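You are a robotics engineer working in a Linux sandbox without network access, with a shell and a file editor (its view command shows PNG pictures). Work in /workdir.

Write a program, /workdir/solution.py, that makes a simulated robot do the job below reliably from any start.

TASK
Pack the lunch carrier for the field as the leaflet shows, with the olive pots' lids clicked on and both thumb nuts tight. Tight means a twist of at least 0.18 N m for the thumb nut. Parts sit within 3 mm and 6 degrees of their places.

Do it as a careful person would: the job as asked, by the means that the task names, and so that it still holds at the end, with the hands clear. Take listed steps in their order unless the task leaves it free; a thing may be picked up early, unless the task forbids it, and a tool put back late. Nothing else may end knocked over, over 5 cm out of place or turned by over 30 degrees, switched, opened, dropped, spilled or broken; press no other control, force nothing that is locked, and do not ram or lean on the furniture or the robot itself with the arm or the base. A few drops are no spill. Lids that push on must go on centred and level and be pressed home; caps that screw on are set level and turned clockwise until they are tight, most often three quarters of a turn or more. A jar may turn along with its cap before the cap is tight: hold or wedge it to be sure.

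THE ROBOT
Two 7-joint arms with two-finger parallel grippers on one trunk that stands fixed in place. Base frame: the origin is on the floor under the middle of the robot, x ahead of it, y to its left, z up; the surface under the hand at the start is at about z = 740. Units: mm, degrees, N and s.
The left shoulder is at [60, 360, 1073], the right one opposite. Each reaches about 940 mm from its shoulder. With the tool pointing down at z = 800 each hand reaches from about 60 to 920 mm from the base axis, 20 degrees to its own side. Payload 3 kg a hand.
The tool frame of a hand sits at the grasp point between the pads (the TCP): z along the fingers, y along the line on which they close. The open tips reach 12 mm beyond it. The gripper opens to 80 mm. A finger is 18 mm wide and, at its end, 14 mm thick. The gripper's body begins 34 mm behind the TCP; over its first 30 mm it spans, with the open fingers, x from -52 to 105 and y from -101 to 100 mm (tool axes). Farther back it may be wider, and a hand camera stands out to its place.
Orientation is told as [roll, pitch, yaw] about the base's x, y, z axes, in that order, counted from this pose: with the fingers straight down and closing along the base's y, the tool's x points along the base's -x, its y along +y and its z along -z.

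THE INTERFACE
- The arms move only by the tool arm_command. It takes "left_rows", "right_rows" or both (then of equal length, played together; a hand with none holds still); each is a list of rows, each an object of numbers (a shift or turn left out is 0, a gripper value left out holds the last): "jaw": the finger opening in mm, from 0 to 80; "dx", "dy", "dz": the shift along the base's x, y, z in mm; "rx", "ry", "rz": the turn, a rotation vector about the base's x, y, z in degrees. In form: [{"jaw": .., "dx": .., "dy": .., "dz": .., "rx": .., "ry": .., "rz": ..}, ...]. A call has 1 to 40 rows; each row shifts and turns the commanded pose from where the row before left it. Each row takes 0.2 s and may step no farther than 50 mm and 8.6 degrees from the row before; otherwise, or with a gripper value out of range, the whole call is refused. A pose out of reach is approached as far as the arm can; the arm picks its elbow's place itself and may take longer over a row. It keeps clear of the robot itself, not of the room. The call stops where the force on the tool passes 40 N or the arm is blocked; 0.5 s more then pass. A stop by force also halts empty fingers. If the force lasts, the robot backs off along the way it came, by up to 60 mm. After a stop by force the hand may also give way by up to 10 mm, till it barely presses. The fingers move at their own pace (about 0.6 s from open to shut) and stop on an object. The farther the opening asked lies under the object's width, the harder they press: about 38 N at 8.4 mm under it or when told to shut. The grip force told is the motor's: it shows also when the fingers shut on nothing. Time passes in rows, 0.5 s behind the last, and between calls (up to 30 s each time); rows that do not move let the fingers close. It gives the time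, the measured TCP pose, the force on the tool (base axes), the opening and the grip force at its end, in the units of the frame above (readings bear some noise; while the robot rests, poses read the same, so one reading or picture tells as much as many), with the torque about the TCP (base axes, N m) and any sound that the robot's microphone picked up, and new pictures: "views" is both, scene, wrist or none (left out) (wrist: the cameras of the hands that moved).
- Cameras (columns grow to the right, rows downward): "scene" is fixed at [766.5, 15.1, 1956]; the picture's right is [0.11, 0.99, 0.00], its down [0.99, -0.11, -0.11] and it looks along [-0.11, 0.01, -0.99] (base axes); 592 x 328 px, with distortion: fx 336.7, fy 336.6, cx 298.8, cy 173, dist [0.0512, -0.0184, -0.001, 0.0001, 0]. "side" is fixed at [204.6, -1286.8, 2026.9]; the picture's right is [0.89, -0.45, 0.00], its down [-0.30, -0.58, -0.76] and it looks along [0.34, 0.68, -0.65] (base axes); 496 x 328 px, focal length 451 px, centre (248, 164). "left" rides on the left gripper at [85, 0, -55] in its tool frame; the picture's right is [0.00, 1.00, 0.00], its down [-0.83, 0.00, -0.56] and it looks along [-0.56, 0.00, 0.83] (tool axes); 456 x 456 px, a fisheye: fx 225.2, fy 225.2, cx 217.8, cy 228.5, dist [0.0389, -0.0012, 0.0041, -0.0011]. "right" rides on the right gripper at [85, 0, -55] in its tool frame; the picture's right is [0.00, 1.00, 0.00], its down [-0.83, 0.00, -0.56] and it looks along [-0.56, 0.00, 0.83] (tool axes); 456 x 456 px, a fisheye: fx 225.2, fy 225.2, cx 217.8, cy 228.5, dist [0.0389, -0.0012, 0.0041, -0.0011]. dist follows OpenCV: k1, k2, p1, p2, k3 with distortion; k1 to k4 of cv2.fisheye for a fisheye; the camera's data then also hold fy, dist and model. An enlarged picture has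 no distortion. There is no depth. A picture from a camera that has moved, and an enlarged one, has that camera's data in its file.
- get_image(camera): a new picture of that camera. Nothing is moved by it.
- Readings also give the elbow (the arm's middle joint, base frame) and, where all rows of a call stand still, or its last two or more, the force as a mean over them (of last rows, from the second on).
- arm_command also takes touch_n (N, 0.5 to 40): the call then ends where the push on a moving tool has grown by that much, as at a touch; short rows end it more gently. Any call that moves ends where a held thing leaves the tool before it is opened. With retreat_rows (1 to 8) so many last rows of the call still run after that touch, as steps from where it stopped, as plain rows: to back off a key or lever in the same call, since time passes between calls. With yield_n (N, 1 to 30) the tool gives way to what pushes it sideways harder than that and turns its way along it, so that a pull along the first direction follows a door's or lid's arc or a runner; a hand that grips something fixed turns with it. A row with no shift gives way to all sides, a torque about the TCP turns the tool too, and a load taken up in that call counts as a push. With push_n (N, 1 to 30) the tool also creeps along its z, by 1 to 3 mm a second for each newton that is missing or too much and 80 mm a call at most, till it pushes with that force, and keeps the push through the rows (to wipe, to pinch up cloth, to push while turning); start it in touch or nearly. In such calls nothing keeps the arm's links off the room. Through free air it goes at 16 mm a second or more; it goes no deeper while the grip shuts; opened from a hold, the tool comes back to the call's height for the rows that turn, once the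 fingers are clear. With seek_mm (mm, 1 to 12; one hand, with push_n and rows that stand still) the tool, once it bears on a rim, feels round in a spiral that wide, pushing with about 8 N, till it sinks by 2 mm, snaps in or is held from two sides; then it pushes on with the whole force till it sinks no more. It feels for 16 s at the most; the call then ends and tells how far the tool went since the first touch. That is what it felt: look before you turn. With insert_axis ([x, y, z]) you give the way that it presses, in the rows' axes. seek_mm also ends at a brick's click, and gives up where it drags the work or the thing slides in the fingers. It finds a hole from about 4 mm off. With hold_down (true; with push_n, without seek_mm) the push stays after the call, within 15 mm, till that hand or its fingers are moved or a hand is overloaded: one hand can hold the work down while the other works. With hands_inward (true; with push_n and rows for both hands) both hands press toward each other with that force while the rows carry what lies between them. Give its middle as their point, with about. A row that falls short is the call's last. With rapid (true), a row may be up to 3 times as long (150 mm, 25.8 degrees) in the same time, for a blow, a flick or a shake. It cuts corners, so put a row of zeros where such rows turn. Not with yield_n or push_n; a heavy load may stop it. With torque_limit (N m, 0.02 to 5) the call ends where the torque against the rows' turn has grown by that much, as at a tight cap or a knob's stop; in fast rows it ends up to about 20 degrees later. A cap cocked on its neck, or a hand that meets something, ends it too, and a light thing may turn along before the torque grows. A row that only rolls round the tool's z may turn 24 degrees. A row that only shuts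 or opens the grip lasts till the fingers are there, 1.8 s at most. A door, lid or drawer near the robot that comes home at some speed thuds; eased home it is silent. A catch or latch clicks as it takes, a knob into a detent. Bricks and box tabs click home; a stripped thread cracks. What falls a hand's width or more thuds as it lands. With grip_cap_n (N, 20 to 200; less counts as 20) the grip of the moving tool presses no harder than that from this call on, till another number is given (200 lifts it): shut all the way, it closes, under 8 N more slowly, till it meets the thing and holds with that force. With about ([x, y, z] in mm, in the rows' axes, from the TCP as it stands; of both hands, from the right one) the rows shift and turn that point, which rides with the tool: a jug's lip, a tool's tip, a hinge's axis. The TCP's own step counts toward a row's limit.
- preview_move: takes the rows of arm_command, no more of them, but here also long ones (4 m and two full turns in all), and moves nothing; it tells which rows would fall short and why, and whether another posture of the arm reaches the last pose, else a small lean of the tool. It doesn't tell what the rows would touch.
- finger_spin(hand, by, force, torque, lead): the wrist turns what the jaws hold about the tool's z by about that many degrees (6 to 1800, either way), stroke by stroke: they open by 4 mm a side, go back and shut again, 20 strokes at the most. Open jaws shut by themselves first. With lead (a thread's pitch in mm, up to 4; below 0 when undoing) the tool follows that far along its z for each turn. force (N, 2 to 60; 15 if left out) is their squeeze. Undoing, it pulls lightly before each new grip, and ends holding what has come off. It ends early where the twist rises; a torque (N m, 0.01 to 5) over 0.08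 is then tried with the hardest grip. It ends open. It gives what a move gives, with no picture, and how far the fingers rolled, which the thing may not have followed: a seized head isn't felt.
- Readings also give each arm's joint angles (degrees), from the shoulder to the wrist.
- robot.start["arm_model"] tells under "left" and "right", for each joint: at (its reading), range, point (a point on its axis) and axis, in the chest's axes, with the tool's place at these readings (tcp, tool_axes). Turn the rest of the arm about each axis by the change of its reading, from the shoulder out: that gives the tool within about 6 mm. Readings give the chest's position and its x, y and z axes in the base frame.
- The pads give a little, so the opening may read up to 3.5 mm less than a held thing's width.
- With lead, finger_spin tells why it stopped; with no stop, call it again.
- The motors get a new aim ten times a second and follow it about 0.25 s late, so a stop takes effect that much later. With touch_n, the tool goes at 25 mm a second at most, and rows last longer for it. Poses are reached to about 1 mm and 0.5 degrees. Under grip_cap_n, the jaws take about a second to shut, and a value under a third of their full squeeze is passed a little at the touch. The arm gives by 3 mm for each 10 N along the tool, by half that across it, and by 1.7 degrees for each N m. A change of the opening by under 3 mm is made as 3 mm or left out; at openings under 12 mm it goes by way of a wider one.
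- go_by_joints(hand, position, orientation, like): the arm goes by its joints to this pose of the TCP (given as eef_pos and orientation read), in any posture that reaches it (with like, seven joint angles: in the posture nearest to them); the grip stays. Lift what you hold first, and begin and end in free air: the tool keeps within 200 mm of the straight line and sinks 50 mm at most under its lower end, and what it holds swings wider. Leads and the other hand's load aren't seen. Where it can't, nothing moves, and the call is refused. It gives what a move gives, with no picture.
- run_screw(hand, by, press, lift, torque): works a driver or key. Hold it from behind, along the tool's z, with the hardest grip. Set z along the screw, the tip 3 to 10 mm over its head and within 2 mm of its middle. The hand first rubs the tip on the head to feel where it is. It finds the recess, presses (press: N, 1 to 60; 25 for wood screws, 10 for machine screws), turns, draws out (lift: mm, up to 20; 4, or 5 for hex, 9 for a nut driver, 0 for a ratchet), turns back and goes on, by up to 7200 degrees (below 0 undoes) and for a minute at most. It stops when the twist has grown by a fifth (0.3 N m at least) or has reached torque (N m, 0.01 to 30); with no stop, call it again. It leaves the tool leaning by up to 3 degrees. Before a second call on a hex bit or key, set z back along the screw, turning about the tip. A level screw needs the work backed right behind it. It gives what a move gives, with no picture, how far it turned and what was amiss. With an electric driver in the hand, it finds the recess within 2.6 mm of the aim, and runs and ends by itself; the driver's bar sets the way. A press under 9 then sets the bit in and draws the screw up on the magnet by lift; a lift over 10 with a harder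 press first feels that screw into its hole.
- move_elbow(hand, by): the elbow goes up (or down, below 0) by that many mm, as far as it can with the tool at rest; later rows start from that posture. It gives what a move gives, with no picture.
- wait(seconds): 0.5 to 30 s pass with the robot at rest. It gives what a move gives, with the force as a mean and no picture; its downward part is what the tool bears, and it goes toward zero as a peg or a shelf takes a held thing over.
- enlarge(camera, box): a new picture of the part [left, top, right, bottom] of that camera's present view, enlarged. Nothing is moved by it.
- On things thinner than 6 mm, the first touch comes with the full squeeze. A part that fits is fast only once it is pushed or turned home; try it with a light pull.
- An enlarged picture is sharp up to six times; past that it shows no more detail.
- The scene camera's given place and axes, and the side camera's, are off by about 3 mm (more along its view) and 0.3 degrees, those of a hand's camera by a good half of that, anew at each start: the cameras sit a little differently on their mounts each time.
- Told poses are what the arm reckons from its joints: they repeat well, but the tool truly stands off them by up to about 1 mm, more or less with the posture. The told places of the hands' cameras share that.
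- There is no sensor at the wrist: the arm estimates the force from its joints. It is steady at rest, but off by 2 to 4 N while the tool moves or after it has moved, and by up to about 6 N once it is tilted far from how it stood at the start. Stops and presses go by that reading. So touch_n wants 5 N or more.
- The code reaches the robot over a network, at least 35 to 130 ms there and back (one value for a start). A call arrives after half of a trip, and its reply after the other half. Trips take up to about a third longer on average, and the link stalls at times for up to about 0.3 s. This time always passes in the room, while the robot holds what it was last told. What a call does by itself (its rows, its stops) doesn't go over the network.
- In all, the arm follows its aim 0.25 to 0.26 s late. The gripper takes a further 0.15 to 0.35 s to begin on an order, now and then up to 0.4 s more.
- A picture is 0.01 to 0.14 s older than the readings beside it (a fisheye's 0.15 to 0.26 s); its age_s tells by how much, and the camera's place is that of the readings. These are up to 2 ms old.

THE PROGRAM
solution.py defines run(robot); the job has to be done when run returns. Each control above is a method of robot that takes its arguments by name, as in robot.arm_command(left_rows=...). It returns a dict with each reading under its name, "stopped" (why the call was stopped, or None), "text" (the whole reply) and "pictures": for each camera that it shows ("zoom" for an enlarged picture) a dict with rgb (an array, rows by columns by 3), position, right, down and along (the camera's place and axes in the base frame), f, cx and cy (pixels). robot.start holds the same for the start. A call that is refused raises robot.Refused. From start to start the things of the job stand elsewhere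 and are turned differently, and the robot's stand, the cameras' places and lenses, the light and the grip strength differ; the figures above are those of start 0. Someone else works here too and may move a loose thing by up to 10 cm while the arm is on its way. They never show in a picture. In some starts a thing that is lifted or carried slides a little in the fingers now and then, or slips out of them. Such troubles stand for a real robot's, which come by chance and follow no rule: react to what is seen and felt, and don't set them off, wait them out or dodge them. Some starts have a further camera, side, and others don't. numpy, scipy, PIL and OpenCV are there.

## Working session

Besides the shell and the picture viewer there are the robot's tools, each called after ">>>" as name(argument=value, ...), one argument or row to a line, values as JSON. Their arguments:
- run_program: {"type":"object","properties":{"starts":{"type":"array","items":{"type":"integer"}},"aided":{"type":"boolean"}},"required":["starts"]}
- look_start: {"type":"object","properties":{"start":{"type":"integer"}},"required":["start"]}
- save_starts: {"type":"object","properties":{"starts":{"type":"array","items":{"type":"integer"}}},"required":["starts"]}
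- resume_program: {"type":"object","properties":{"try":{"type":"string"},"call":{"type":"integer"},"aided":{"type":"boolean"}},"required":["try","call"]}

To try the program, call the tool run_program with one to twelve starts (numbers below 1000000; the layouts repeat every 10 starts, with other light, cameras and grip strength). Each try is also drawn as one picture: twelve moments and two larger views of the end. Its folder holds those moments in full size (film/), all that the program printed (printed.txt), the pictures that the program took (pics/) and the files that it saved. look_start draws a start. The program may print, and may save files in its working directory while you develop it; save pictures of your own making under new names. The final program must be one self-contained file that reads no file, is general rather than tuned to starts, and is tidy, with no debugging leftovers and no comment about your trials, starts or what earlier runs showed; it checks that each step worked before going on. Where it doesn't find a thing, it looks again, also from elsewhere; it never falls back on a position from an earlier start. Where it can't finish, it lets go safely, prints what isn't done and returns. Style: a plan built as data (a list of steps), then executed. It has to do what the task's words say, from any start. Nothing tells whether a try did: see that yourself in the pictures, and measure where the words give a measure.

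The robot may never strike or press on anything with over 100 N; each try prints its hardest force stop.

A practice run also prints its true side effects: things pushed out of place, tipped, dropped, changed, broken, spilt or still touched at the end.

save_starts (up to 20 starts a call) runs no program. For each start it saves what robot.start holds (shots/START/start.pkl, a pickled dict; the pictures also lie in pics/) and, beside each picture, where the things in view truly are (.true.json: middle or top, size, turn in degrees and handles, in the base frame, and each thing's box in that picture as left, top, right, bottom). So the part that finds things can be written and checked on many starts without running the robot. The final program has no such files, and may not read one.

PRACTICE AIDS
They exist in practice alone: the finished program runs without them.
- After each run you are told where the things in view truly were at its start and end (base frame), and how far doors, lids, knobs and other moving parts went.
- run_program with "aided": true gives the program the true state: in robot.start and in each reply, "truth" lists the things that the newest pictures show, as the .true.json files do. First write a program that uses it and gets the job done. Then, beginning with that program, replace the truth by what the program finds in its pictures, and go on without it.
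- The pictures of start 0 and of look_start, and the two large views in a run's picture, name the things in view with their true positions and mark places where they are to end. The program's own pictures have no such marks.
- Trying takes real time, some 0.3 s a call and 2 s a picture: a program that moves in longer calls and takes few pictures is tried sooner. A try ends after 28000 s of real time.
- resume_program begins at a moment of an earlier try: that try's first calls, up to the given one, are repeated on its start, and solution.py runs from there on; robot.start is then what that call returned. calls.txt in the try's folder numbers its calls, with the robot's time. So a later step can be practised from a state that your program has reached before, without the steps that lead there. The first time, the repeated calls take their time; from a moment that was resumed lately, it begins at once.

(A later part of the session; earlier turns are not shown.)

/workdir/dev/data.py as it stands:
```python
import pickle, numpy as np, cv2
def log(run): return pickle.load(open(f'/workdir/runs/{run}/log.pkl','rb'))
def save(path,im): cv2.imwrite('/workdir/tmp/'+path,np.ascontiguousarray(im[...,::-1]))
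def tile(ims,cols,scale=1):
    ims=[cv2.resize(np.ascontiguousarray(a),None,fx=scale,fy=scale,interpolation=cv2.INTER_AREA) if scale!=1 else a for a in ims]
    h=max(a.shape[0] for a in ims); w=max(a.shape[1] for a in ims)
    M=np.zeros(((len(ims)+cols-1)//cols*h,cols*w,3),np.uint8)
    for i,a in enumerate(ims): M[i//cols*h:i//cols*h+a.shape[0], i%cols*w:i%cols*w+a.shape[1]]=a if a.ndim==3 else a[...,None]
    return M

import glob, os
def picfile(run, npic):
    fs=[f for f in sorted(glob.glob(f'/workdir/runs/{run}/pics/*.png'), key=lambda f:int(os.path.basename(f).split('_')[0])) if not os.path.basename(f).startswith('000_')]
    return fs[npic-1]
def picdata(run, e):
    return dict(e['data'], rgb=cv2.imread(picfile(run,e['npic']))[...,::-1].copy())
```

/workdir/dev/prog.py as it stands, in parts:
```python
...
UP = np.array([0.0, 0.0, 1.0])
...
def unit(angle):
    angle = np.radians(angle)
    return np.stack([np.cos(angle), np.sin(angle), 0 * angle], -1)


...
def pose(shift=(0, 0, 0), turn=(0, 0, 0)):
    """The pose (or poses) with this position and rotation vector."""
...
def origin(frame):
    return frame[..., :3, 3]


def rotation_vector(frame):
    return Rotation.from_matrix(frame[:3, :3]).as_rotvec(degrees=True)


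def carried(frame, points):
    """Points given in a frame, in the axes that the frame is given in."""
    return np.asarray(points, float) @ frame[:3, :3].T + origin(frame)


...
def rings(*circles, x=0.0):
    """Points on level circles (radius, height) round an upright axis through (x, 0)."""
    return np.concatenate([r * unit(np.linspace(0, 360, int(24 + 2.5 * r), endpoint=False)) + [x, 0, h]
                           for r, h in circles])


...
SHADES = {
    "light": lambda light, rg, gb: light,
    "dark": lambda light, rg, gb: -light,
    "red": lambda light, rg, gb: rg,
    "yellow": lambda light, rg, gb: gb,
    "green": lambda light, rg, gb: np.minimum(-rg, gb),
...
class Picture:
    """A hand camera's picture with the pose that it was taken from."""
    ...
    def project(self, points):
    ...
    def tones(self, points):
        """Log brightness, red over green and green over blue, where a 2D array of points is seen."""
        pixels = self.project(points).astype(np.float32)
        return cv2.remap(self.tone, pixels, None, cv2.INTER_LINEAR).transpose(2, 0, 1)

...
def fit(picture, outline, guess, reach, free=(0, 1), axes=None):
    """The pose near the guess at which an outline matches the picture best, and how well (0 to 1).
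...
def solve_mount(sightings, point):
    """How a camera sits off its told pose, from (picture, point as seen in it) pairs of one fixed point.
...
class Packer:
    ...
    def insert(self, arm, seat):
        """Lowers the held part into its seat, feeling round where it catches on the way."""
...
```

>>> run_program(
  starts=[0,1,2,3,4,5,6,7,8,9],
  aided=true,
)

```text
start 0: the program ran to its end; ended at 111 s after 56 calls; force stops 0; side effects: none; picture: runs/022_start0/film.png
truly, at the start (base frame, mm): carrier frame middle [810.0, 20.0, 835.0], turned -90.0 degrees; red lunch tin middle [911.0, 245.0, 767.0], turned -75.0 degrees; stuffed pepper middle [596.0, 341.0, 759.0], turned -81.0 degrees; stuffed pepper middle [594.0, 273.0, 759.0], turned -66.0 degrees; stuffed pepper middle [615.0, 200.0, 759.0], turned -50.0 degrees; stuffed pepper middle [697.0, 73.0, 759.0], turned -11.0 degrees; blue lunch tin middle [819.0, -183.0, 767.0], turned -94.0 degrees; olive pot middle [623.0, -159.0, 754.0], turned -91.0 degrees; olive pot middle [705.0, -142.0, 754.0], turned -98.0 degrees; cream lunch tin middle [784.0, 453.0, 767.0], turned 1.0 degrees; sesame bread ring middle [639.0, -29.0, 752.0], turned -78.0 degrees; carrier lid middle [821.0, -373.0, 751.0], turned -99.0 degrees; carrier handle middle [741.0, 219.0, 761.0], turned -64.0 degrees; olive pot lid middle [605.0, -294.0, 745.0], turned -93.0 degrees; olive pot lid middle [688.0, -289.0, 745.0], turned -112.0 degrees; thumb nut middle [607.0, -391.0, 746.0], turned -78.0 degrees
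truly, at the end (base frame, mm): carrier frame middle [810.0, 20.0, 835.0], turned -90.0 degrees; red lunch tin middle [911.0, 245.0, 767.0], turned -75.0 degrees; stuffed pepper middle [596.0, 341.0, 759.0], turned -81.0 degrees; stuffed pepper middle [594.0, 273.0, 759.0], turned -66.0 degrees; stuffed pepper middle [615.0, 200.0, 759.0], turned -50.0 degrees; stuffed pepper middle [697.0, 73.0, 759.0], turned -11.0 degrees; blue lunch tin middle [819.0, -183.0, 767.0], turned -94.0 degrees; olive pot middle [623.0, -159.0, 754.0], turned -91.0 degrees; olive pot middle [705.0, -142.0, 754.0], turned -98.0 degrees; cream lunch tin middle [784.0, 453.0, 767.0], turned 1.0 degrees; sesame bread ring middle [639.0, -29.0, 752.0], turned -78.0 degrees; carrier lid middle [821.0, -373.0, 751.0], turned -99.0 degrees; carrier handle middle [741.0, 219.0, 761.0], turned -64.0 degrees; olive pot lid middle [605.0, -294.0, 745.0], turned -93.0 degrees; olive pot lid middle [688.0, -289.0, 745.0], turned -112.0 degrees; thumb nut middle [607.0, -391.0, 746.0], turned -78.0 degrees

calls 56 real 134 clock 110.9

start 1: the program ran to its end; ended at 111 s after 56 calls; force stops 0; side effects: none; picture: runs/022_start1/film.png
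truly, at the start (base frame, mm): carrier frame middle [792.0, 19.0, 835.0], turned -90.0 degrees; red lunch tin middle [891.0, 228.0, 767.0], turned -90.0 degrees; stuffed pepper middle [709.0, 301.0, 759.0], turned -55.0 degrees; stuffed pepper middle [635.0, 285.0, 759.0], turned -104.0 degrees; stuffed pepper middle [582.0, 211.0, 759.0], turned -40.0 degrees; stuffed pepper middle [634.0, 97.0, 759.0], turned -32.0 degrees; blue lunch tin middle [819.0, -190.0, 767.0], turned -90.0 degrees; olive pot middle [635.0, -177.0, 754.0], turned -87.0 degrees; olive pot middle [704.0, -181.0, 754.0], turned -94.0 degrees; cream lunch tin middle [806.0, 446.0, 767.0], turned 20.0 degrees; sesame bread ring middle [646.0, -71.0, 752.0], turned -86.0 degrees; carrier lid middle [854.0, -396.0, 751.0], turned -79.0 degrees; carrier handle middle [700.0, 140.0, 761.0], turned -90.0 degrees; olive pot lid middle [611.0, -271.0, 745.0], turned -55.0 degrees; olive pot lid middle [703.0, -259.0, 745.0], turned -94.0 degrees; thumb nut middle [607.0, -344.0, 746.0], turned -110.0 degrees
truly, at the end (base frame, mm): carrier frame middle [792.0, 19.0, 835.0], turned -90.0 degrees; red lunch tin middle [891.0, 228.0, 767.0], turned -90.0 degrees; stuffed pepper middle [709.0, 301.0, 759.0], turned -55.0 degrees; stuffed pepper middle [635.0, 285.0, 759.0], turned -104.0 degrees; stuffed pepper middle [582.0, 211.0, 759.0], turned -40.0 degrees; stuffed pepper middle [634.0, 97.0, 759.0], turned -32.0 degrees; blue lunch tin middle [819.0, -190.0, 767.0], turned -90.0 degrees; olive pot middle [635.0, -177.0, 754.0], turned -87.0 degrees; olive pot middle [704.0, -181.0, 754.0], turned -94.0 degrees; cream lunch tin middle [806.0, 446.0, 767.0], turned 20.0 degrees; sesame bread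 ring middle [646.0, -71.0, 752.0], turned -86.0 degrees; carrier lid middle [854.0, -396.0, 751.0], turned -79.0 degrees; carrier handle middle [700.0, 140.0, 761.0], turned -90.0 degrees; olive pot lid middle [611.0, -271.0, 745.0], turned -55.0 degrees; olive pot lid middle [703.0, -259.0, 745.0], turned -94.0 degrees; thumb nut middle [607.0, -344.0, 746.0], turned -110.0 degrees

calls 56 real 150 clock 111.0

start 2: the program ran to its end; ended at 110 s after 56 calls; force stops 0; side effects: none; picture: runs/022_start2/film.png
truly, at the start (base frame, mm): carrier frame middle [810.0, 20.0, 835.0], turned -90.0 degrees; red lunch tin middle [852.0, 233.0, 767.0], turned -81.0 degrees; stuffed pepper middle [609.0, 353.0, 759.0], turned -105.0 degrees; stuffed pepper middle [620.0, 273.0, 759.0], turned -85.0 degrees; stuffed pepper middle [611.0, 205.0, 759.0], turned -53.0 degrees; stuffed pepper middle [591.0, 97.0, 759.0], turned -62.0 degrees; blue lunch tin middle [821.0, -187.0, 767.0], turned -95.0 degrees; olive pot middle [598.0, -140.0, 754.0], turned -92.0 degrees; olive pot middle [667.0, -187.0, 754.0], turned -102.0 degrees; cream lunch tin middle [800.0, 452.0, 767.0], turned 24.0 degrees; sesame bread ring middle [618.0, -17.0, 752.0], turned -77.0 degrees; carrier lid middle [832.0, -388.0, 751.0], turned -102.0 degrees; carrier handle middle [710.0, 165.0, 761.0], turned -95.0 degrees; olive pot lid middle [585.0, -273.0, 745.0], turned -94.0 degrees; olive pot lid middle [667.0, -280.0, 745.0], turned -76.0 degrees; thumb nut middle [614.0, -369.0, 746.0], turned -107.0 degrees
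truly, at the end (base frame, mm): carrier frame middle [810.0, 20.0, 835.0], turned -90.0 degrees; red lunch tin middle [852.0, 233.0, 767.0], turned -81.0 degrees; stuffed pepper middle [609.0, 353.0, 759.0], turned -105.0 degrees; stuffed pepper middle [620.0, 273.0, 759.0], turned -85.0 degrees; stuffed pepper middle [611.0, 205.0, 759.0], turned -53.0 degrees; stuffed pepper middle [591.0, 97.0, 759.0], turned -62.0 degrees; blue lunch tin middle [821.0, -187.0, 767.0], turned -95.0 degrees; olive pot middle [598.0, -140.0, 754.0], turned -92.0 degrees; olive pot middle [667.0, -187.0, 754.0], turned -102.0 degrees; cream lunch tin middle [800.0, 452.0, 767.0], turned 24.0 degrees; sesame bread ring middle [618.0, -17.0, 752.0], turned -77.0 degrees; carrier lid middle [832.0, -388.0, 751.0], turned -102.0 degrees; carrier handle middle [710.0, 165.0, 761.0], turned -95.0 degrees; olive pot lid middle [585.0, -273.0, 745.0], turned -94.0 degrees; olive pot lid middle [667.0, -280.0, 745.0], turned -76.0 degrees; thumb nut middle [614.0, -369.0, 746.0], turned -107.0 degrees

calls 56 real 135 clock 110.4

start 3: the program ran to its end; ended at 109 s after 56 calls; force stops 0; side effects: none; picture: runs/022_start3/film.png
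truly, at the start (base frame, mm): carrier frame middle [810.0, 20.0, 835.0], turned -90.0 degrees; red lunch tin middle [816.0, 222.0, 767.0], turned -88.0 degrees; stuffed pepper middle [666.0, 391.0, 759.0], turned -69.0 degrees; stuffed pepper middle [604.0, 282.0, 759.0], turned -31.0 degrees; stuffed pepper middle [696.0, 285.0, 759.0], turned -55.0 degrees; stuffed pepper middle [610.0, 135.0, 759.0], turned -61.0 degrees; blue lunch tin middle [819.0, -182.0, 767.0], turned -88.0 degrees; olive pot middle [620.0, -208.0, 754.0], turned -96.0 degrees; olive pot middle [697.0, -189.0, 754.0], turned -96.0 degrees; cream lunch tin middle [815.0, 455.0, 767.0], turned 8.0 degrees; sesame bread ring middle [658.0, -61.0, 752.0], turned -60.0 degrees; carrier lid middle [838.0, -392.0, 751.0], turned -87.0 degrees; carrier handle middle [683.0, 135.0, 761.0], turned -95.0 degrees; olive pot lid middle [603.0, -310.0, 745.0], turned -98.0 degrees; olive pot lid middle [684.0, -292.0, 745.0], turned -83.0 degrees; thumb nut middle [637.0, -426.0, 746.0], turned -122.0 degrees
truly, at the end (base frame, mm): carrier frame middle [810.0, 20.0, 835.0], turned -90.0 degrees; red lunch tin middle [816.0, 222.0, 767.0], turned -88.0 degrees; stuffed pepper middle [666.0, 391.0, 759.0], turned -69.0 degrees; stuffed pepper middle [604.0, 282.0, 759.0], turned -31.0 degrees; stuffed pepper middle [696.0, 285.0, 759.0], turned -55.0 degrees; stuffed pepper middle [610.0, 135.0, 759.0], turned -61.0 degrees; blue lunch tin middle [819.0, -182.0, 767.0], turned -88.0 degrees; olive pot middle [620.0, -208.0, 754.0], turned -96.0 degrees; olive pot middle [697.0, -189.0, 754.0], turned -96.0 degrees; cream lunch tin middle [815.0, 455.0, 767.0], turned 8.0 degrees; sesame bread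 ring middle [658.0, -61.0, 752.0], turned -60.0 degrees; carrier lid middle [838.0, -392.0, 751.0], turned -87.0 degrees; carrier handle middle [683.0, 135.0, 761.0], turned -95.0 degrees; olive pot lid middle [603.0, -310.0, 745.0], turned -98.0 degrees; olive pot lid middle [684.0, -292.0, 745.0], turned -83.0 degrees; thumb nut middle [637.0, -426.0, 746.0], turned -122.0 degrees

calls 56 real 139 clock 109.2

start 4: the program ran to its end; ended at 115 s after 56 calls; force stops 0; side effects: none; picture: runs/022_start4/film.png
truly, at the start (base frame, mm): carrier frame middle [811.0, 20.0, 835.0], turned -92.0 degrees; red lunch tin middle [803.0, 230.0, 767.0], turned -89.0 degrees; stuffed pepper middle [644.0, 360.0, 759.0], turned -63.0 degrees; stuffed pepper middle [606.0, 291.0, 759.0], turned -78.0 degrees; stuffed pepper middle [624.0, 222.0, 759.0], turned -23.0 degrees; stuffed pepper middle [606.0, 144.0, 759.0], turned -30.0 degrees; blue lunch tin middle [819.0, -191.0, 767.0], turned -88.0 degrees; olive pot middle [601.0, -173.0, 754.0], turned -62.0 degrees; olive pot middle [700.0, -204.0, 754.0], turned -83.0 degrees; cream lunch tin middle [797.0, 435.0, 767.0], turned -16.0 degrees; sesame bread ring middle [654.0, -45.0, 752.0], turned -117.0 degrees; carrier lid middle [819.0, -373.0, 751.0], turned -88.0 degrees; carrier handle middle [687.0, 176.0, 761.0], turned -93.0 degrees; olive pot lid middle [592.0, -314.0, 745.0], turned -94.0 degrees; olive pot lid middle [703.0, -291.0, 745.0], turned -93.0 degrees; thumb nut middle [715.0, -421.0, 746.0], turned -88.0 degrees
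truly, at the end (base frame, mm): carrier frame middle [811.0, 20.0, 835.0], turned -92.0 degrees; red lunch tin middle [803.0, 230.0, 767.0], turned -89.0 degrees; stuffed pepper middle [644.0, 360.0, 759.0], turned -63.0 degrees; stuffed pepper middle [606.0, 291.0, 759.0], turned -78.0 degrees; stuffed pepper middle [624.0, 222.0, 759.0], turned -23.0 degrees; stuffed pepper middle [606.0, 144.0, 759.0], turned -30.0 degrees; blue lunch tin middle [819.0, -191.0, 767.0], turned -88.0 degrees; olive pot middle [601.0, -173.0, 754.0], turned -62.0 degrees; olive pot middle [700.0, -204.0, 754.0], turned -83.0 degrees; cream lunch tin middle [797.0, 435.0, 767.0], turned -16.0 degrees; sesame bread ring middle [654.0, -45.0, 752.0], turned -117.0 degrees; carrier lid middle [819.0, -373.0, 751.0], turned -88.0 degrees; carrier handle middle [687.0, 176.0, 761.0], turned -93.0 degrees; olive pot lid middle [592.0, -314.0, 745.0], turned -94.0 degrees; olive pot lid middle [703.0, -291.0, 745.0], turned -93.0 degrees; thumb nut middle [715.0, -421.0, 746.0], turned -88.0 degrees

calls 56 real 150 clock 115.3

start 5: the program ran to its end; ended at 111 s after 56 calls; force stops 0; side effects: none; picture: runs/022_start5/film.png
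truly, at the start (base frame, mm): carrier frame middle [810.0, 20.0, 835.0], turned -90.0 degrees; red lunch tin middle [846.0, 258.0, 767.0], turned -85.0 degrees; stuffed pepper middle [630.0, 368.0, 759.0], turned -96.0 degrees; stuffed pepper middle [600.0, 299.0, 759.0], turned -102.0 degrees; stuffed pepper middle [692.0, 299.0, 759.0], turned -72.0 degrees; stuffed pepper middle [630.0, 137.0, 759.0], turned -48.0 degrees; blue lunch tin middle [848.0, -185.0, 767.0], turned -88.0 degrees; olive pot middle [631.0, -198.0, 754.0], turned -91.0 degrees; olive pot middle [732.0, -204.0, 754.0], turned -107.0 degrees; cream lunch tin middle [789.0, 454.0, 767.0], turned 10.0 degrees; sesame bread ring middle [660.0, -50.0, 752.0], turned -105.0 degrees; carrier lid middle [802.0, -393.0, 751.0], turned -89.0 degrees; carrier handle middle [700.0, 131.0, 761.0], turned -81.0 degrees; olive pot lid middle [599.0, -290.0, 745.0], turned -99.0 degrees; olive pot lid middle [688.0, -298.0, 745.0], turned -89.0 degrees; thumb nut middle [635.0, -412.0, 746.0], turned -109.0 degrees
truly, at the end (base frame, mm): carrier frame middle [810.0, 20.0, 835.0], turned -90.0 degrees; red lunch tin middle [846.0, 258.0, 767.0], turned -85.0 degrees; stuffed pepper middle [630.0, 368.0, 759.0], turned -96.0 degrees; stuffed pepper middle [600.0, 299.0, 759.0], turned -102.0 degrees; stuffed pepper middle [692.0, 299.0, 759.0], turned -72.0 degrees; stuffed pepper middle [630.0, 137.0, 759.0], turned -48.0 degrees; blue lunch tin middle [848.0, -185.0, 767.0], turned -88.0 degrees; olive pot middle [631.0, -198.0, 754.0], turned -91.0 degrees; olive pot middle [732.0, -204.0, 754.0], turned -107.0 degrees; cream lunch tin middle [789.0, 454.0, 767.0], turned 10.0 degrees; sesame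 bread ring middle [660.0, -50.0, 752.0], turned -105.0 degrees; carrier lid middle [802.0, -393.0, 751.0], turned -89.0 degrees; carrier handle middle [700.0, 131.0, 761.0], turned -81.0 degrees; olive pot lid middle [599.0, -290.0, 745.0], turned -99.0 degrees; olive pot lid middle [688.0, -298.0, 745.0], turned -89.0 degrees; thumb nut middle [635.0, -412.0, 746.0], turned -109.0 degrees

calls 56 real 146 clock 111.3

start 6: the program ran to its end; ended at 112 s after 56 calls; force stops 0; side effects: none; picture: runs/022_start6/film.png
truly, at the start (base frame, mm): carrier frame middle [810.0, 20.0, 835.0], turned -90.0 degrees; red lunch tin middle [823.0, 232.0, 767.0], turned -88.0 degrees; stuffed pepper middle [689.0, 281.0, 759.0], turned -82.0 degrees; stuffed pepper middle [598.0, 270.0, 759.0], turned -71.0 degrees; stuffed pepper middle [592.0, 199.0, 759.0], turned -43.0 degrees; stuffed pepper middle [601.0, 98.0, 759.0], turned -9.0 degrees; blue lunch tin middle [851.0, -192.0, 767.0], turned -89.0 degrees; olive pot middle [604.0, -209.0, 754.0], turned -86.0 degrees; olive pot middle [700.0, -206.0, 754.0], turned -87.0 degrees; cream lunch tin middle [859.0, 417.0, 767.0], turned 3.0 degrees; sesame bread ring middle [634.0, -65.0, 752.0], turned -72.0 degrees; carrier lid middle [824.0, -415.0, 751.0], turned -99.0 degrees; carrier handle middle [699.0, 127.0, 761.0], turned -78.0 degrees; olive pot lid middle [615.0, -280.0, 745.0], turned -90.0 degrees; olive pot lid middle [704.0, -290.0, 745.0], turned -83.0 degrees; thumb nut middle [696.0, -414.0, 746.0], turned -97.0 degrees
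truly, at the end (base frame, mm): carrier frame middle [810.0, 20.0, 835.0], turned -90.0 degrees; red lunch tin middle [823.0, 232.0, 767.0], turned -88.0 degrees; stuffed pepper middle [689.0, 281.0, 759.0], turned -82.0 degrees; stuffed pepper middle [598.0, 270.0, 759.0], turned -71.0 degrees; stuffed pepper middle [592.0, 199.0, 759.0], turned -43.0 degrees; stuffed pepper middle [601.0, 98.0, 759.0], turned -9.0 degrees; blue lunch tin middle [851.0, -192.0, 767.0], turned -89.0 degrees; olive pot middle [604.0, -209.0, 754.0], turned -86.0 degrees; olive pot middle [700.0, -206.0, 754.0], turned -87.0 degrees; cream lunch tin middle [859.0, 417.0, 767.0], turned 3.0 degrees; sesame bread ring middle [634.0, -65.0, 752.0], turned -72.0 degrees; carrier lid middle [824.0, -415.0, 751.0], turned -99.0 degrees; carrier handle middle [699.0, 127.0, 761.0], turned -78.0 degrees; olive pot lid middle [615.0, -280.0, 745.0], turned -90.0 degrees; olive pot lid middle [704.0, -290.0, 745.0], turned -83.0 degrees; thumb nut middle [696.0, -414.0, 746.0], turned -97.0 degrees

calls 56 real 130 clock 111.9

start 7: the program ran to its end; ended at 113 s after 56 calls; force stops 0; side effects: none; picture: runs/022_start7/film.png
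truly, at the start (base frame, mm): carrier frame middle [810.0, 20.0, 835.0], turned -90.0 degrees; red lunch tin middle [826.0, 219.0, 767.0], turned -89.0 degrees; stuffed pepper middle [625.0, 384.0, 759.0], turned -108.0 degrees; stuffed pepper middle [616.0, 295.0, 759.0], turned -65.0 degrees; stuffed pepper middle [632.0, 211.0, 759.0], turned -38.0 degrees; stuffed pepper middle [588.0, 98.0, 759.0], turned -7.0 degrees; blue lunch tin middle [830.0, -180.0, 767.0], turned -90.0 degrees; olive pot middle [626.0, -202.0, 754.0], turned -94.0 degrees; olive pot middle [700.0, -191.0, 754.0], turned -84.0 degrees; cream lunch tin middle [836.0, 402.0, 767.0], turned -6.0 degrees; sesame bread ring middle [617.0, -82.0, 752.0], turned -108.0 degrees; carrier lid middle [819.0, -391.0, 751.0], turned -98.0 degrees; carrier handle middle [700.0, 151.0, 761.0], turned -89.0 degrees; olive pot lid middle [620.0, -291.0, 745.0], turned -92.0 degrees; olive pot lid middle [700.0, -280.0, 745.0], turned -90.0 degrees; thumb nut middle [654.0, -414.0, 746.0], turned -87.0 degrees
truly, at the end (base frame, mm): carrier frame middle [810.0, 20.0, 835.0], turned -90.0 degrees; red lunch tin middle [826.0, 219.0, 767.0], turned -89.0 degrees; stuffed pepper middle [625.0, 384.0, 759.0], turned -108.0 degrees; stuffed pepper middle [616.0, 295.0, 759.0], turned -65.0 degrees; stuffed pepper middle [632.0, 211.0, 759.0], turned -38.0 degrees; stuffed pepper middle [588.0, 98.0, 759.0], turned -7.0 degrees; blue lunch tin middle [830.0, -180.0, 767.0], turned -90.0 degrees; olive pot middle [626.0, -202.0, 754.0], turned -94.0 degrees; olive pot middle [700.0, -191.0, 754.0], turned -84.0 degrees; cream lunch tin middle [836.0, 402.0, 767.0], turned -6.0 degrees; sesame bread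 ring middle [617.0, -82.0, 752.0], turned -108.0 degrees; carrier lid middle [819.0, -391.0, 751.0], turned -98.0 degrees; carrier handle middle [700.0, 151.0, 761.0], turned -89.0 degrees; olive pot lid middle [620.0, -291.0, 745.0], turned -92.0 degrees; olive pot lid middle [700.0, -280.0, 745.0], turned -90.0 degrees; thumb nut middle [654.0, -414.0, 746.0], turned -87.0 degrees

calls 56 real 136 clock 112.6

start 8: the program ran to its end; ended at 110 s after 56 calls; force stops 0; side effects: none; picture: runs/022_start8/film.png
truly, at the start (base frame, mm): carrier frame middle [810.0, 20.0, 835.0], turned -90.0 degrees; red lunch tin middle [850.0, 239.0, 767.0], turned -105.0 degrees; stuffed pepper middle [581.0, 349.0, 759.0], turned -68.0 degrees; stuffed pepper middle [685.0, 327.0, 759.0], turned -92.0 degrees; stuffed pepper middle [642.0, 201.0, 759.0], turned -18.0 degrees; stuffed pepper middle [656.0, 118.0, 759.0], turned -3.0 degrees; blue lunch tin middle [815.0, -180.0, 767.0], turned -90.0 degrees; olive pot middle [620.0, -189.0, 754.0], turned -116.0 degrees; olive pot middle [693.0, -177.0, 754.0], turned -92.0 degrees; cream lunch tin middle [854.0, 439.0, 767.0], turned -1.0 degrees; sesame bread ring middle [630.0, -59.0, 752.0], turned -105.0 degrees; carrier lid middle [812.0, -395.0, 751.0], turned -92.0 degrees; carrier handle middle [707.0, 122.0, 761.0], turned -91.0 degrees; olive pot lid middle [584.0, -268.0, 745.0], turned -89.0 degrees; olive pot lid middle [675.0, -272.0, 745.0], turned -81.0 degrees; thumb nut middle [604.0, -370.0, 746.0], turned -114.0 degrees
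truly, at the end (base frame, mm): carrier frame middle [810.0, 20.0, 835.0], turned -90.0 degrees; red lunch tin middle [850.0, 239.0, 767.0], turned -105.0 degrees; stuffed pepper middle [581.0, 349.0, 759.0], turned -68.0 degrees; stuffed pepper middle [685.0, 327.0, 759.0], turned -92.0 degrees; stuffed pepper middle [642.0, 201.0, 759.0], turned -18.0 degrees; stuffed pepper middle [656.0, 118.0, 759.0], turned -3.0 degrees; blue lunch tin middle [815.0, -180.0, 767.0], turned -90.0 degrees; olive pot middle [620.0, -189.0, 754.0], turned -116.0 degrees; olive pot middle [693.0, -177.0, 754.0], turned -92.0 degrees; cream lunch tin middle [854.0, 439.0, 767.0], turned -1.0 degrees; sesame bread ring middle [630.0, -59.0, 752.0], turned -105.0 degrees; carrier lid middle [812.0, -395.0, 751.0], turned -92.0 degrees; carrier handle middle [707.0, 122.0, 761.0], turned -91.0 degrees; olive pot lid middle [584.0, -268.0, 745.0], turned -89.0 degrees; olive pot lid middle [675.0, -272.0, 745.0], turned -81.0 degrees; thumb nut middle [604.0, -370.0, 746.0], turned -114.0 degrees

calls 56 real 140 clock 109.5

start 9: the program ran to its end; ended at 112 s after 56 calls; force stops 0; side effects: none; picture: runs/022_start9/film.png
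truly, at the start (base frame, mm): carrier frame middle [824.0, 20.0, 835.0], turned -91.0 degrees; red lunch tin middle [830.0, 220.0, 767.0], turned -90.0 degrees; stuffed pepper middle [616.0, 360.0, 759.0], turned -78.0 degrees; stuffed pepper middle [586.0, 289.0, 759.0], turned -58.0 degrees; stuffed pepper middle [587.0, 206.0, 759.0], turned -29.0 degrees; stuffed pepper middle [592.0, 106.0, 759.0], turned -55.0 degrees; blue lunch tin middle [823.0, -191.0, 767.0], turned -92.0 degrees; olive pot middle [594.0, -184.0, 754.0], turned -66.0 degrees; olive pot middle [687.0, -193.0, 754.0], turned -96.0 degrees; cream lunch tin middle [847.0, 437.0, 767.0], turned 34.0 degrees; sesame bread ring middle [661.0, -37.0, 752.0], turned -75.0 degrees; carrier lid middle [842.0, -400.0, 751.0], turned -83.0 degrees; carrier handle middle [694.0, 163.0, 761.0], turned -77.0 degrees; olive pot lid middle [600.0, -293.0, 745.0], turned -57.0 degrees; olive pot lid middle [692.0, -267.0, 745.0], turned -93.0 degrees; thumb nut middle [645.0, -375.0, 746.0], turned -105.0 degrees
truly, at the end (base frame, mm): carrier frame middle [824.0, 20.0, 835.0], turned -91.0 degrees; red lunch tin middle [830.0, 220.0, 767.0], turned -90.0 degrees; stuffed pepper middle [616.0, 360.0, 759.0], turned -78.0 degrees; stuffed pepper middle [586.0, 289.0, 759.0], turned -58.0 degrees; stuffed pepper middle [587.0, 206.0, 759.0], turned -29.0 degrees; stuffed pepper middle [592.0, 106.0, 759.0], turned -55.0 degrees; blue lunch tin middle [823.0, -191.0, 767.0], turned -92.0 degrees; olive pot middle [594.0, -184.0, 754.0], turned -66.0 degrees; olive pot middle [687.0, -193.0, 754.0], turned -96.0 degrees; cream lunch tin middle [847.0, 437.0, 767.0], turned 34.0 degrees; sesame bread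 ring middle [661.0, -37.0, 752.0], turned -75.0 degrees; carrier lid middle [842.0, -400.0, 751.0], turned -83.0 degrees; carrier handle middle [694.0, 163.0, 761.0], turned -77.0 degrees; olive pot lid middle [600.0, -293.0, 745.0], turned -57.0 degrees; olive pot lid middle [692.0, -267.0, 745.0], turned -93.0 degrees; thumb nut middle [645.0, -375.0, 746.0], turned -105.0 degrees

calls 56 real 148 clock 112.3
```

```bash
cd /workdir; ls runs | tail -12; grep -h "reach\|stop" runs/022_start*/dbg.txt | head; cat runs/022_start0/dbg.txt | cut -c1-140; cat > tmp/s.py <<'E'
import sys; sys.path.insert(0,'/workdir/dev')
from data import *; from prog import *
ims=[]
for n in range(10):
    run=f'022_start{n}'
    for e in [e for e in log(run) if e['name']=='stud'][n%2::2]:
        d=picdata(run,e); P=Picture(d,e['camera']); c=P.project(carried(e['found'],190*UP)); r=7*d['f']/norm(P.eye-carried(e['found'],190*UP))
        M=np.array([[50/r,0,50-c[0]*50/r],[0,50/r,50-c[1]*50/r]]); a=cv2.warpAffine(d['rgb'],M,(100,100),flags=cv2.INTER_LINEAR); cv2.circle(a,(50,50),1,(255,0,0),-1); ims.append(a)
save('m.png',tile(ims,9))
E
python3 tmp/s.py
```

```text
020_start10
021_start10
022_start0
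022_start1
022_start2
022_start3
022_start4
022_start5
022_start6
022_start7
022_start8
022_start9
== survey  (move 0)
  #4 new [('carrier lid', 815, -374), ('thumb nut', 661, -376), ('olive pot', 623, -160), ('olive pot', 705, -142), ('pot lid', 687, -290), 
  #6 new [('frame', 809, 17), ('bread', 641, -31), ('pepper', 695, 73)] gone []
  #9 new [('pepper', 594, 341), ('handle', 738, 219), ('cream tin', 780, 451), ('pepper', 592, 273), ('red tin', 910, 243), ('pepper', 612, 
  #15 p6 fit frame 0.70 at [811.   21.8 740. ] yaw 90.1 d [ 2.07 -1.84  0.09] | carrier frame err [1.  1.8 0. ] yaw -90.0 tilt 0
== calibrate right stud (move 9)
  #18 p7 fit stud 0.43 at [807.  -53.9 740. ] yaw -89.9 d [-3.26 -4.06]
  #20 p8 fit stud 0.30 at [804.6 -60.4 740. ] yaw -89.9 d [ 3.24 -6.56]
  #23 p9 fit stud 0.39 at [807.8 -56.2 740. ] yaw -89.9 d [-0.96 -3.31]
  #25 p10 fit stud 0.31 at [815.9 -62.  740. ] yaw -89.9 d [4.8  4.74]
  #27 p11 fit stud 0.56 at [809.9 -56.9 740. ] yaw -89.9 d [-0.3  -1.21]
  #29 p12 fit stud 0.44 at [808.7 -55.9 740. ] yaw -89.9 d [-1.29 -2.43]
  #31 p13 fit stud 0.39 at [813.6 -56.5 740. ] yaw -89.9 d [-0.73  2.45]
  #33 p14 fit stud 0.35 at [804.3 -50.5 740. ] yaw -89.9 d [-6.72 -6.81]
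  #35 p15 fit stud 0.48 at [809.4 -59.2 740. ] yaw -89.9 d [ 1.96 -1.77]
== calibrate left stud (move 20)
  #38 p16 fit stud 0.35 at [804.8  95.4 740. ] yaw -89.9 d [ 5.44 -6.07]
  #40 p17 fit stud 0.40 at [812.7  98.5 740. ] yaw -89.9 d [2.3 1.8]
  #43 p18 fit stud 0.31 at [815.9 101.8 740. ] yaw -89.9 d [-1.01  4.99]
  #45 p19 fit stud 0.32 at [807.6 103.5 740. ] yaw -89.9 d [-2.67 -3.26]
  #47 p20 fit stud 0.39 at [813.1 101.4 740. ] yaw -89.9 d [-0.58  2.19]
  #49 p21 fit stud 0.38 at [813.6  98.2 740. ] yaw -89.9 d [2.65 2.7 ]
  #51 p22 fit stud 0.33 at [813.5  99.1 740. ] yaw -89.9 d [1.72 2.6 ]
  #53 p23 fit stud 0.36 at [815.6 104.7 740. ] yaw -89.9 d [-3.92  4.74]
  #55 p24 fit stud 0.70 at [811.2 100.6 740. ] yaw -89.9 d [0.26 0.28]
```

View /workdir/tmp/m.png

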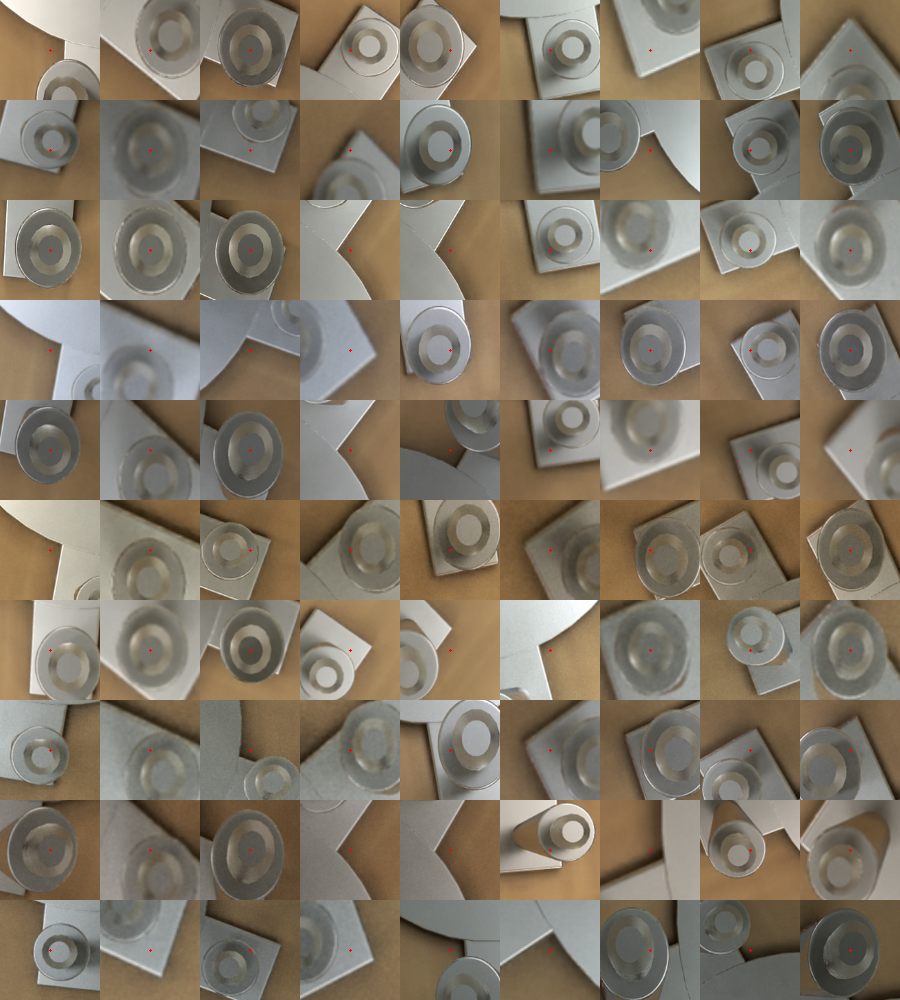

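```bash
cd /workdir; cat > tmp/s.py <<'E'
import sys; sys.path.insert(0,'/workdir/dev')
from data import *; from prog import *; import prog
np.set_printoptions(precision=2, suppress=True, linewidth=200)
H=190
def contrast(self, shade, points, outward):
    inner, outer = (self.tones(points + side * outward) for side in (-1, 1))
    step = norm(inner - outer, axis=0) if shade == "any" else SHADES[shade](*inner) - SHADES[shade](*outer)
    return step / (abs(step) + 0.1)
Picture.contrast=contrast
V={'cw':[("cool", 40, rings((1.48, H))), ("warm", 40, rings((2.5, H - 1)))],
   'any':[("any", 40, rings((1.48, H))), ("any", 40, rings((2.5, H - 1))), ("any", 40, rings((4.5, H - 12)))],
   'cw+any':[("cool", 40, rings((1.48, H))), ("warm", 40, rings((2.5, H - 1))),("any", 40, rings((1.48, H))), ("any", 40, rings((2.5, H - 1)))],
   }
D={n:[(e,Picture(picdata(f'022_start{n}',e),e['camera'])) for e in log(f'022_start{n}') if e['name']=='stud'] for n in range(10)}
for name,O in V.items():
    print(name); ims=[]; sc=[]; fal=[]
    for n in range(10):
        row=[]
        for part in (D[n][:9],D[n][9:]):
            S=[]
            for e,P in part:
                T,s=fit(P,O,e['guess'],10); tip=carried(T,H*UP); S.append((P,tip)); sc.append(s)
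                fal.append(fit(P,O,pose(9*unit(40*len(sc)))@T,4)[1])
                c=P.project(tip); r=7*P.data['f']/norm(P.eye-tip)
                a=cv2.warpAffine(P.data['rgb'],np.array([[30/r,0,30-c[0]*30/r],[0,30/r,30-c[1]*30/r]]),(60,60)); cv2.circle(a,(30,30),1,(255,0,0),-1); ims.append(a)
            m,miss=solve_mount(S,carried(part[0][0]['guess'],H*UP)); row.append(f'{origin(m)} {rotation_vector(m)} miss {miss:.2f}')
        print(' ',n,' | '.join(row))
    print('  scores',np.sort(sc)[:8],np.median(sc),'false',np.sort(fal)[-5:])
    save(f'm_{name}.png',tile(ims,18))
E
python3 tmp/s.py
```

```text
cw
  0 [ 1.75 -0.02 -0.44] [-0.29 -0.23 -0.04] miss 0.27 | [-0.57  0.02  2.14] [-0.21  0.04  0.04] miss 0.27
  1 [ 1.02 -0.2   0.21] [ 0.06  0.14 -0.04] miss 0.16 | [-0.01 -0.29 -1.18] [ 0.14  0.11 -0.02] miss 0.20
  2 [ 1.55  0.76 -1.06] [-0.02 -0.03 -0.04] miss 0.17 | [ 0.06 -1.37 -4.13] [-0.01  0.02  0.1 ] miss 0.22
  3 [-0.2  -0.23 -3.45] [-0.08 -0.2  -0.03] miss 0.17 | [ 0.56  0.66 -0.97] [ 0.05  0.03 -0.01] miss 0.18
  4 [ 2.49 -0.06 -0.35] [-0.01  0.23  0.05] miss 0.26 | [-0.09 -0.57 -2.34] [0.2  0.12 0.12] miss 0.30
  5 [ 1.36 -0.97 -2.61] [ 0.06  0.14 -0.04] miss 0.13 | [-0.54  0.32 -0.33] [0.01 0.1  0.02] miss 0.21
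  6 [-2.59 -0.66 -1.56] [ 0.79  0.93 -0.08] miss 2.80 | [ 0.85 -1.35  0.12] [-0.11  0.06 -0.12] miss 0.19
  7 [ 1.18 -1.14  0.11] [-0.04  0.    0.04] miss 0.26 | [ 0.41 -0.54  6.17] [ 0.05 -0.05 -0.18] miss 0.20
  8 [-0.12  0.15  1.83] [ 0.04 -0.25 -0.07] miss 0.24 | [ 0.92 -0.09  0.91] [ 0.35 -0.8  -1.21] miss 6.72
  9 [-1.03  1.21 -1.22] [ 0.6   1.11 -0.54] miss 3.18 | [-0.54 -1.96  1.7 ] [ 0.14  0.01 -0.07] miss 0.28
  scores [0.31 0.31 0.31 0.31 0.31 0.31 0.32 0.33] 0.43614139832825294 false [0.37 0.37 0.38 0.38 0.39]
any
  0 [ 1.57  0.01 -0.53] [-0.32 -0.14 -0.01] miss 0.36 | [-0.48 -0.03  2.42] [-0.2  -0.02  0.1 ] miss 0.35
  1 [ 1.   -0.55  0.26] [-0.09  0.13 -0.  ] miss 0.29 | [ 0.15 -0.22 -0.93] [ 0.19  0.03 -0.04] miss 0.35
  2 [ 1.55  0.71 -1.13] [-0.07 -0.03  0.01] miss 0.17 | [ 0.12 -1.38 -4.11] [ 0.02 -0.01  0.13] miss 0.23
  3 [-0.3  -0.16 -3.84] [-0.11 -0.16  0.03] miss 0.26 | [ 0.58  0.67 -0.68] [0.09 0.02 0.08] miss 0.29
  4 [ 2.47 -0.06 -0.38] [-0.03  0.23  0.06] miss 0.43 | [-0.06 -0.6  -2.39] [0.2  0.12 0.12] miss 0.31
  5 [ 1.41 -0.94 -2.58] [ 0.07  0.11 -0.03] miss 0.18 | [-0.44  0.39 -0.35] [ 0.    0.1  -0.03] miss 0.26
  6 [-0.9  -1.89 -4.02] [0.07 0.08 0.28] miss 0.38 | [ 0.9  -1.33  0.1 ] [-0.13  0.01 -0.05] miss 0.25
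  7 [ 1.19 -1.11  0.01] [-0.06 -0.    0.08] miss 0.32 | [ 0.35 -0.58  6.14] [ 0.03 -0.03 -0.17] miss 0.21
  8 [-0.2   0.07  1.84] [ 0.01 -0.22 -0.04] miss 0.24 | [ 0.1  -1.62  3.13] [-0.11 -0.73  2.47] miss 5.02
  9 [ 1.45  0.59 -3.  ] [ 0.04  0.14 -0.11] miss 0.37 | [-0.57 -1.89  1.69] [ 0.17  0.   -0.01] miss 0.32
  scores [0.32 0.33 0.34 0.36 0.36 0.37 0.38 0.38] 0.4701086118941506 false [0.44 0.44 0.44 0.46 0.47]
cw+any
  0 [ 1.84  0.01 -0.44] [-0.29 -0.27 -0.01] miss 0.27 | [-0.47  0.05  2.14] [-0.2  -0.01  0.06] miss 0.27
  1 [ 1.06 -0.22  0.17] [0.04 0.12 0.01] miss 0.22 | [-0.01 -0.28 -1.21] [ 0.14  0.1  -0.01] miss 0.24
  2 [ 1.7   0.82 -1.06] [ 0.   -0.09  0.01] miss 0.19 | [ 0.06 -1.4  -4.24] [-0.03  0.01  0.12] miss 0.20
  3 [-0.18 -0.12 -3.49] [-0.03 -0.22  0.01] miss 0.21 | [ 0.67  0.7  -0.99] [ 0.06 -0.02  0.02] miss 0.17
  4 [ 2.53  0.06 -0.33] [0.03 0.21 0.06] miss 0.28 | [-0.09 -0.56 -2.37] [0.2  0.11 0.12] miss 0.31
  5 [ 1.44 -0.85 -2.58] [ 0.1   0.11 -0.03] miss 0.18 | [-0.53  0.32 -0.32] [0.02 0.09 0.03] miss 0.19
  6 [-0.79 -1.88 -4.16] [0.06 0.04 0.25] miss 0.18 | [ 1.   -1.27  0.09] [-0.1  -0.01 -0.06] miss 0.21
  7 [ 1.27 -1.06  0.13] [-0.02 -0.05  0.07] miss 0.32 | [ 0.38 -0.49  6.13] [ 0.07 -0.04 -0.17] miss 0.21
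  8 [-0.09  0.17  1.79] [ 0.04 -0.27 -0.05] miss 0.23 | [1.8  0.82 2.95] [ 1.14 -1.3  -0.94] miss 6.15
  9 [ 1.7   0.62 -3.07] [ 0.05 -0.05 -0.05] miss 0.35 | [-0.48 -1.86  1.74] [ 0.18 -0.03 -0.01] miss 0.28
  scores [0.29 0.3  0.31 0.32 0.32 0.33 0.33 0.34] 0.40840311482460756 false [0.43 0.43 0.45 0.45 0.47]
```

View /workdir/tmp/m_cw.png

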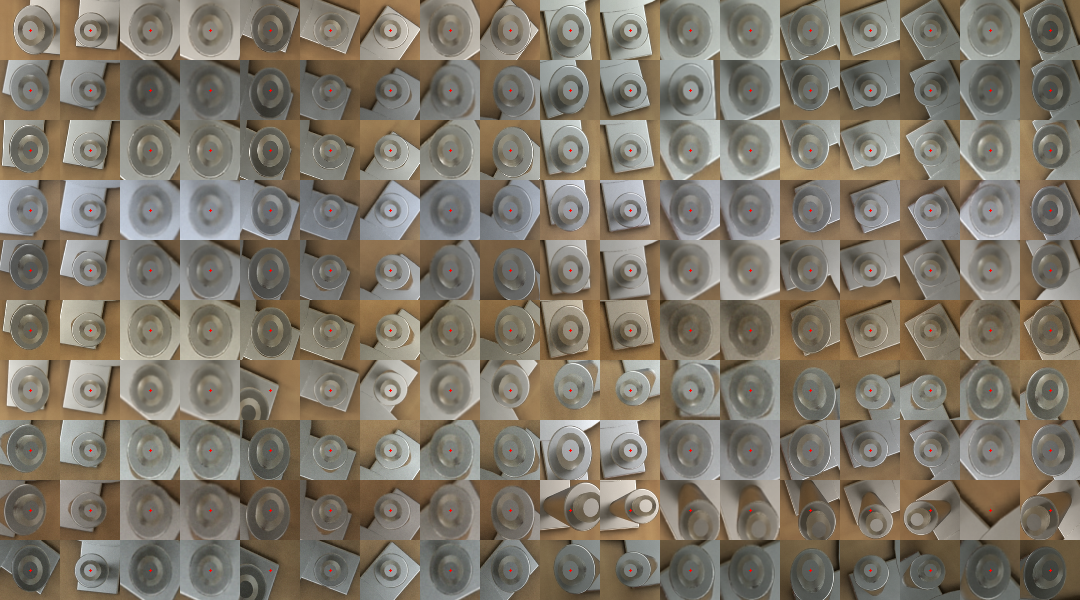

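```bash
cd /workdir; grep -h "fit frame" runs/022_start*/dbg.txt | cut -c1-170
```

```text
  #15 p6 fit frame 0.70 at [811.   21.8 740. ] yaw 90.1 d [ 2.07 -1.84  0.09] | carrier frame err [1.  1.8 0. ] yaw -90.0 tilt 0
  #15 p6 fit frame 0.68 at [790.2  19.2 740. ] yaw 87.8 d [-2.59  0.53 -2.21] | carrier frame err [-1.8  0.2  0. ] yaw -90.0 tilt 0
  #15 p6 fit frame 0.66 at [808.8  21.3 740. ] yaw 88.1 d [ 3.5  -0.83 -1.85] | carrier frame err [-1.2  1.3  0. ] yaw -90.0 tilt 0
  #15 p6 fit frame 0.60 at [808.9  18.  740. ] yaw 88.2 d [ 1.65  1.3  -1.75] | carrier frame err [-1.1 -2.   0. ] yaw -90.0 tilt 0
  #15 p6 fit frame 0.69 at [808.2  22.9 740. ] yaw 85.1 d [ 2.11 -1.99  0.05] | carrier frame err [-2.8  2.9  0. ] yaw -92.0 tilt 0
  #15 p6 fit frame 0.63 at [807.2  19.2 740. ] yaw 87.8 d [-3.57 -1.64 -2.19] | carrier frame err [-2.8 -0.8  0. ] yaw -90.0 tilt 0
  #15 p6 fit frame 0.61 at [806.5  17.3 740. ] yaw 92.6 d [ 2.54 -0.88  2.65] | carrier frame err [-3.5 -2.7  0. ] yaw -90.0 tilt 0
  #15 p6 fit frame 0.67 at [808.1  21.4 740. ] yaw 86.5 d [-3.29 -0.09 -3.55] | carrier frame err [-1.9  1.4  0. ] yaw -90.0 tilt 0
  #15 p6 fit frame 0.34 at [812.7  19.3 740. ] yaw 83.8 d [-1.12  0.05 -6.19] | carrier frame err [ 2.7 -0.7  0. ] yaw -90.0 tilt 0
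  #15 p6 fit frame 0.49 at [820.5  20.5 740. ] yaw 92.2 d [-4.25  0.65  2.24] | carrier frame err [-3.5  0.5  0. ] yaw -91.0 tilt 0
```

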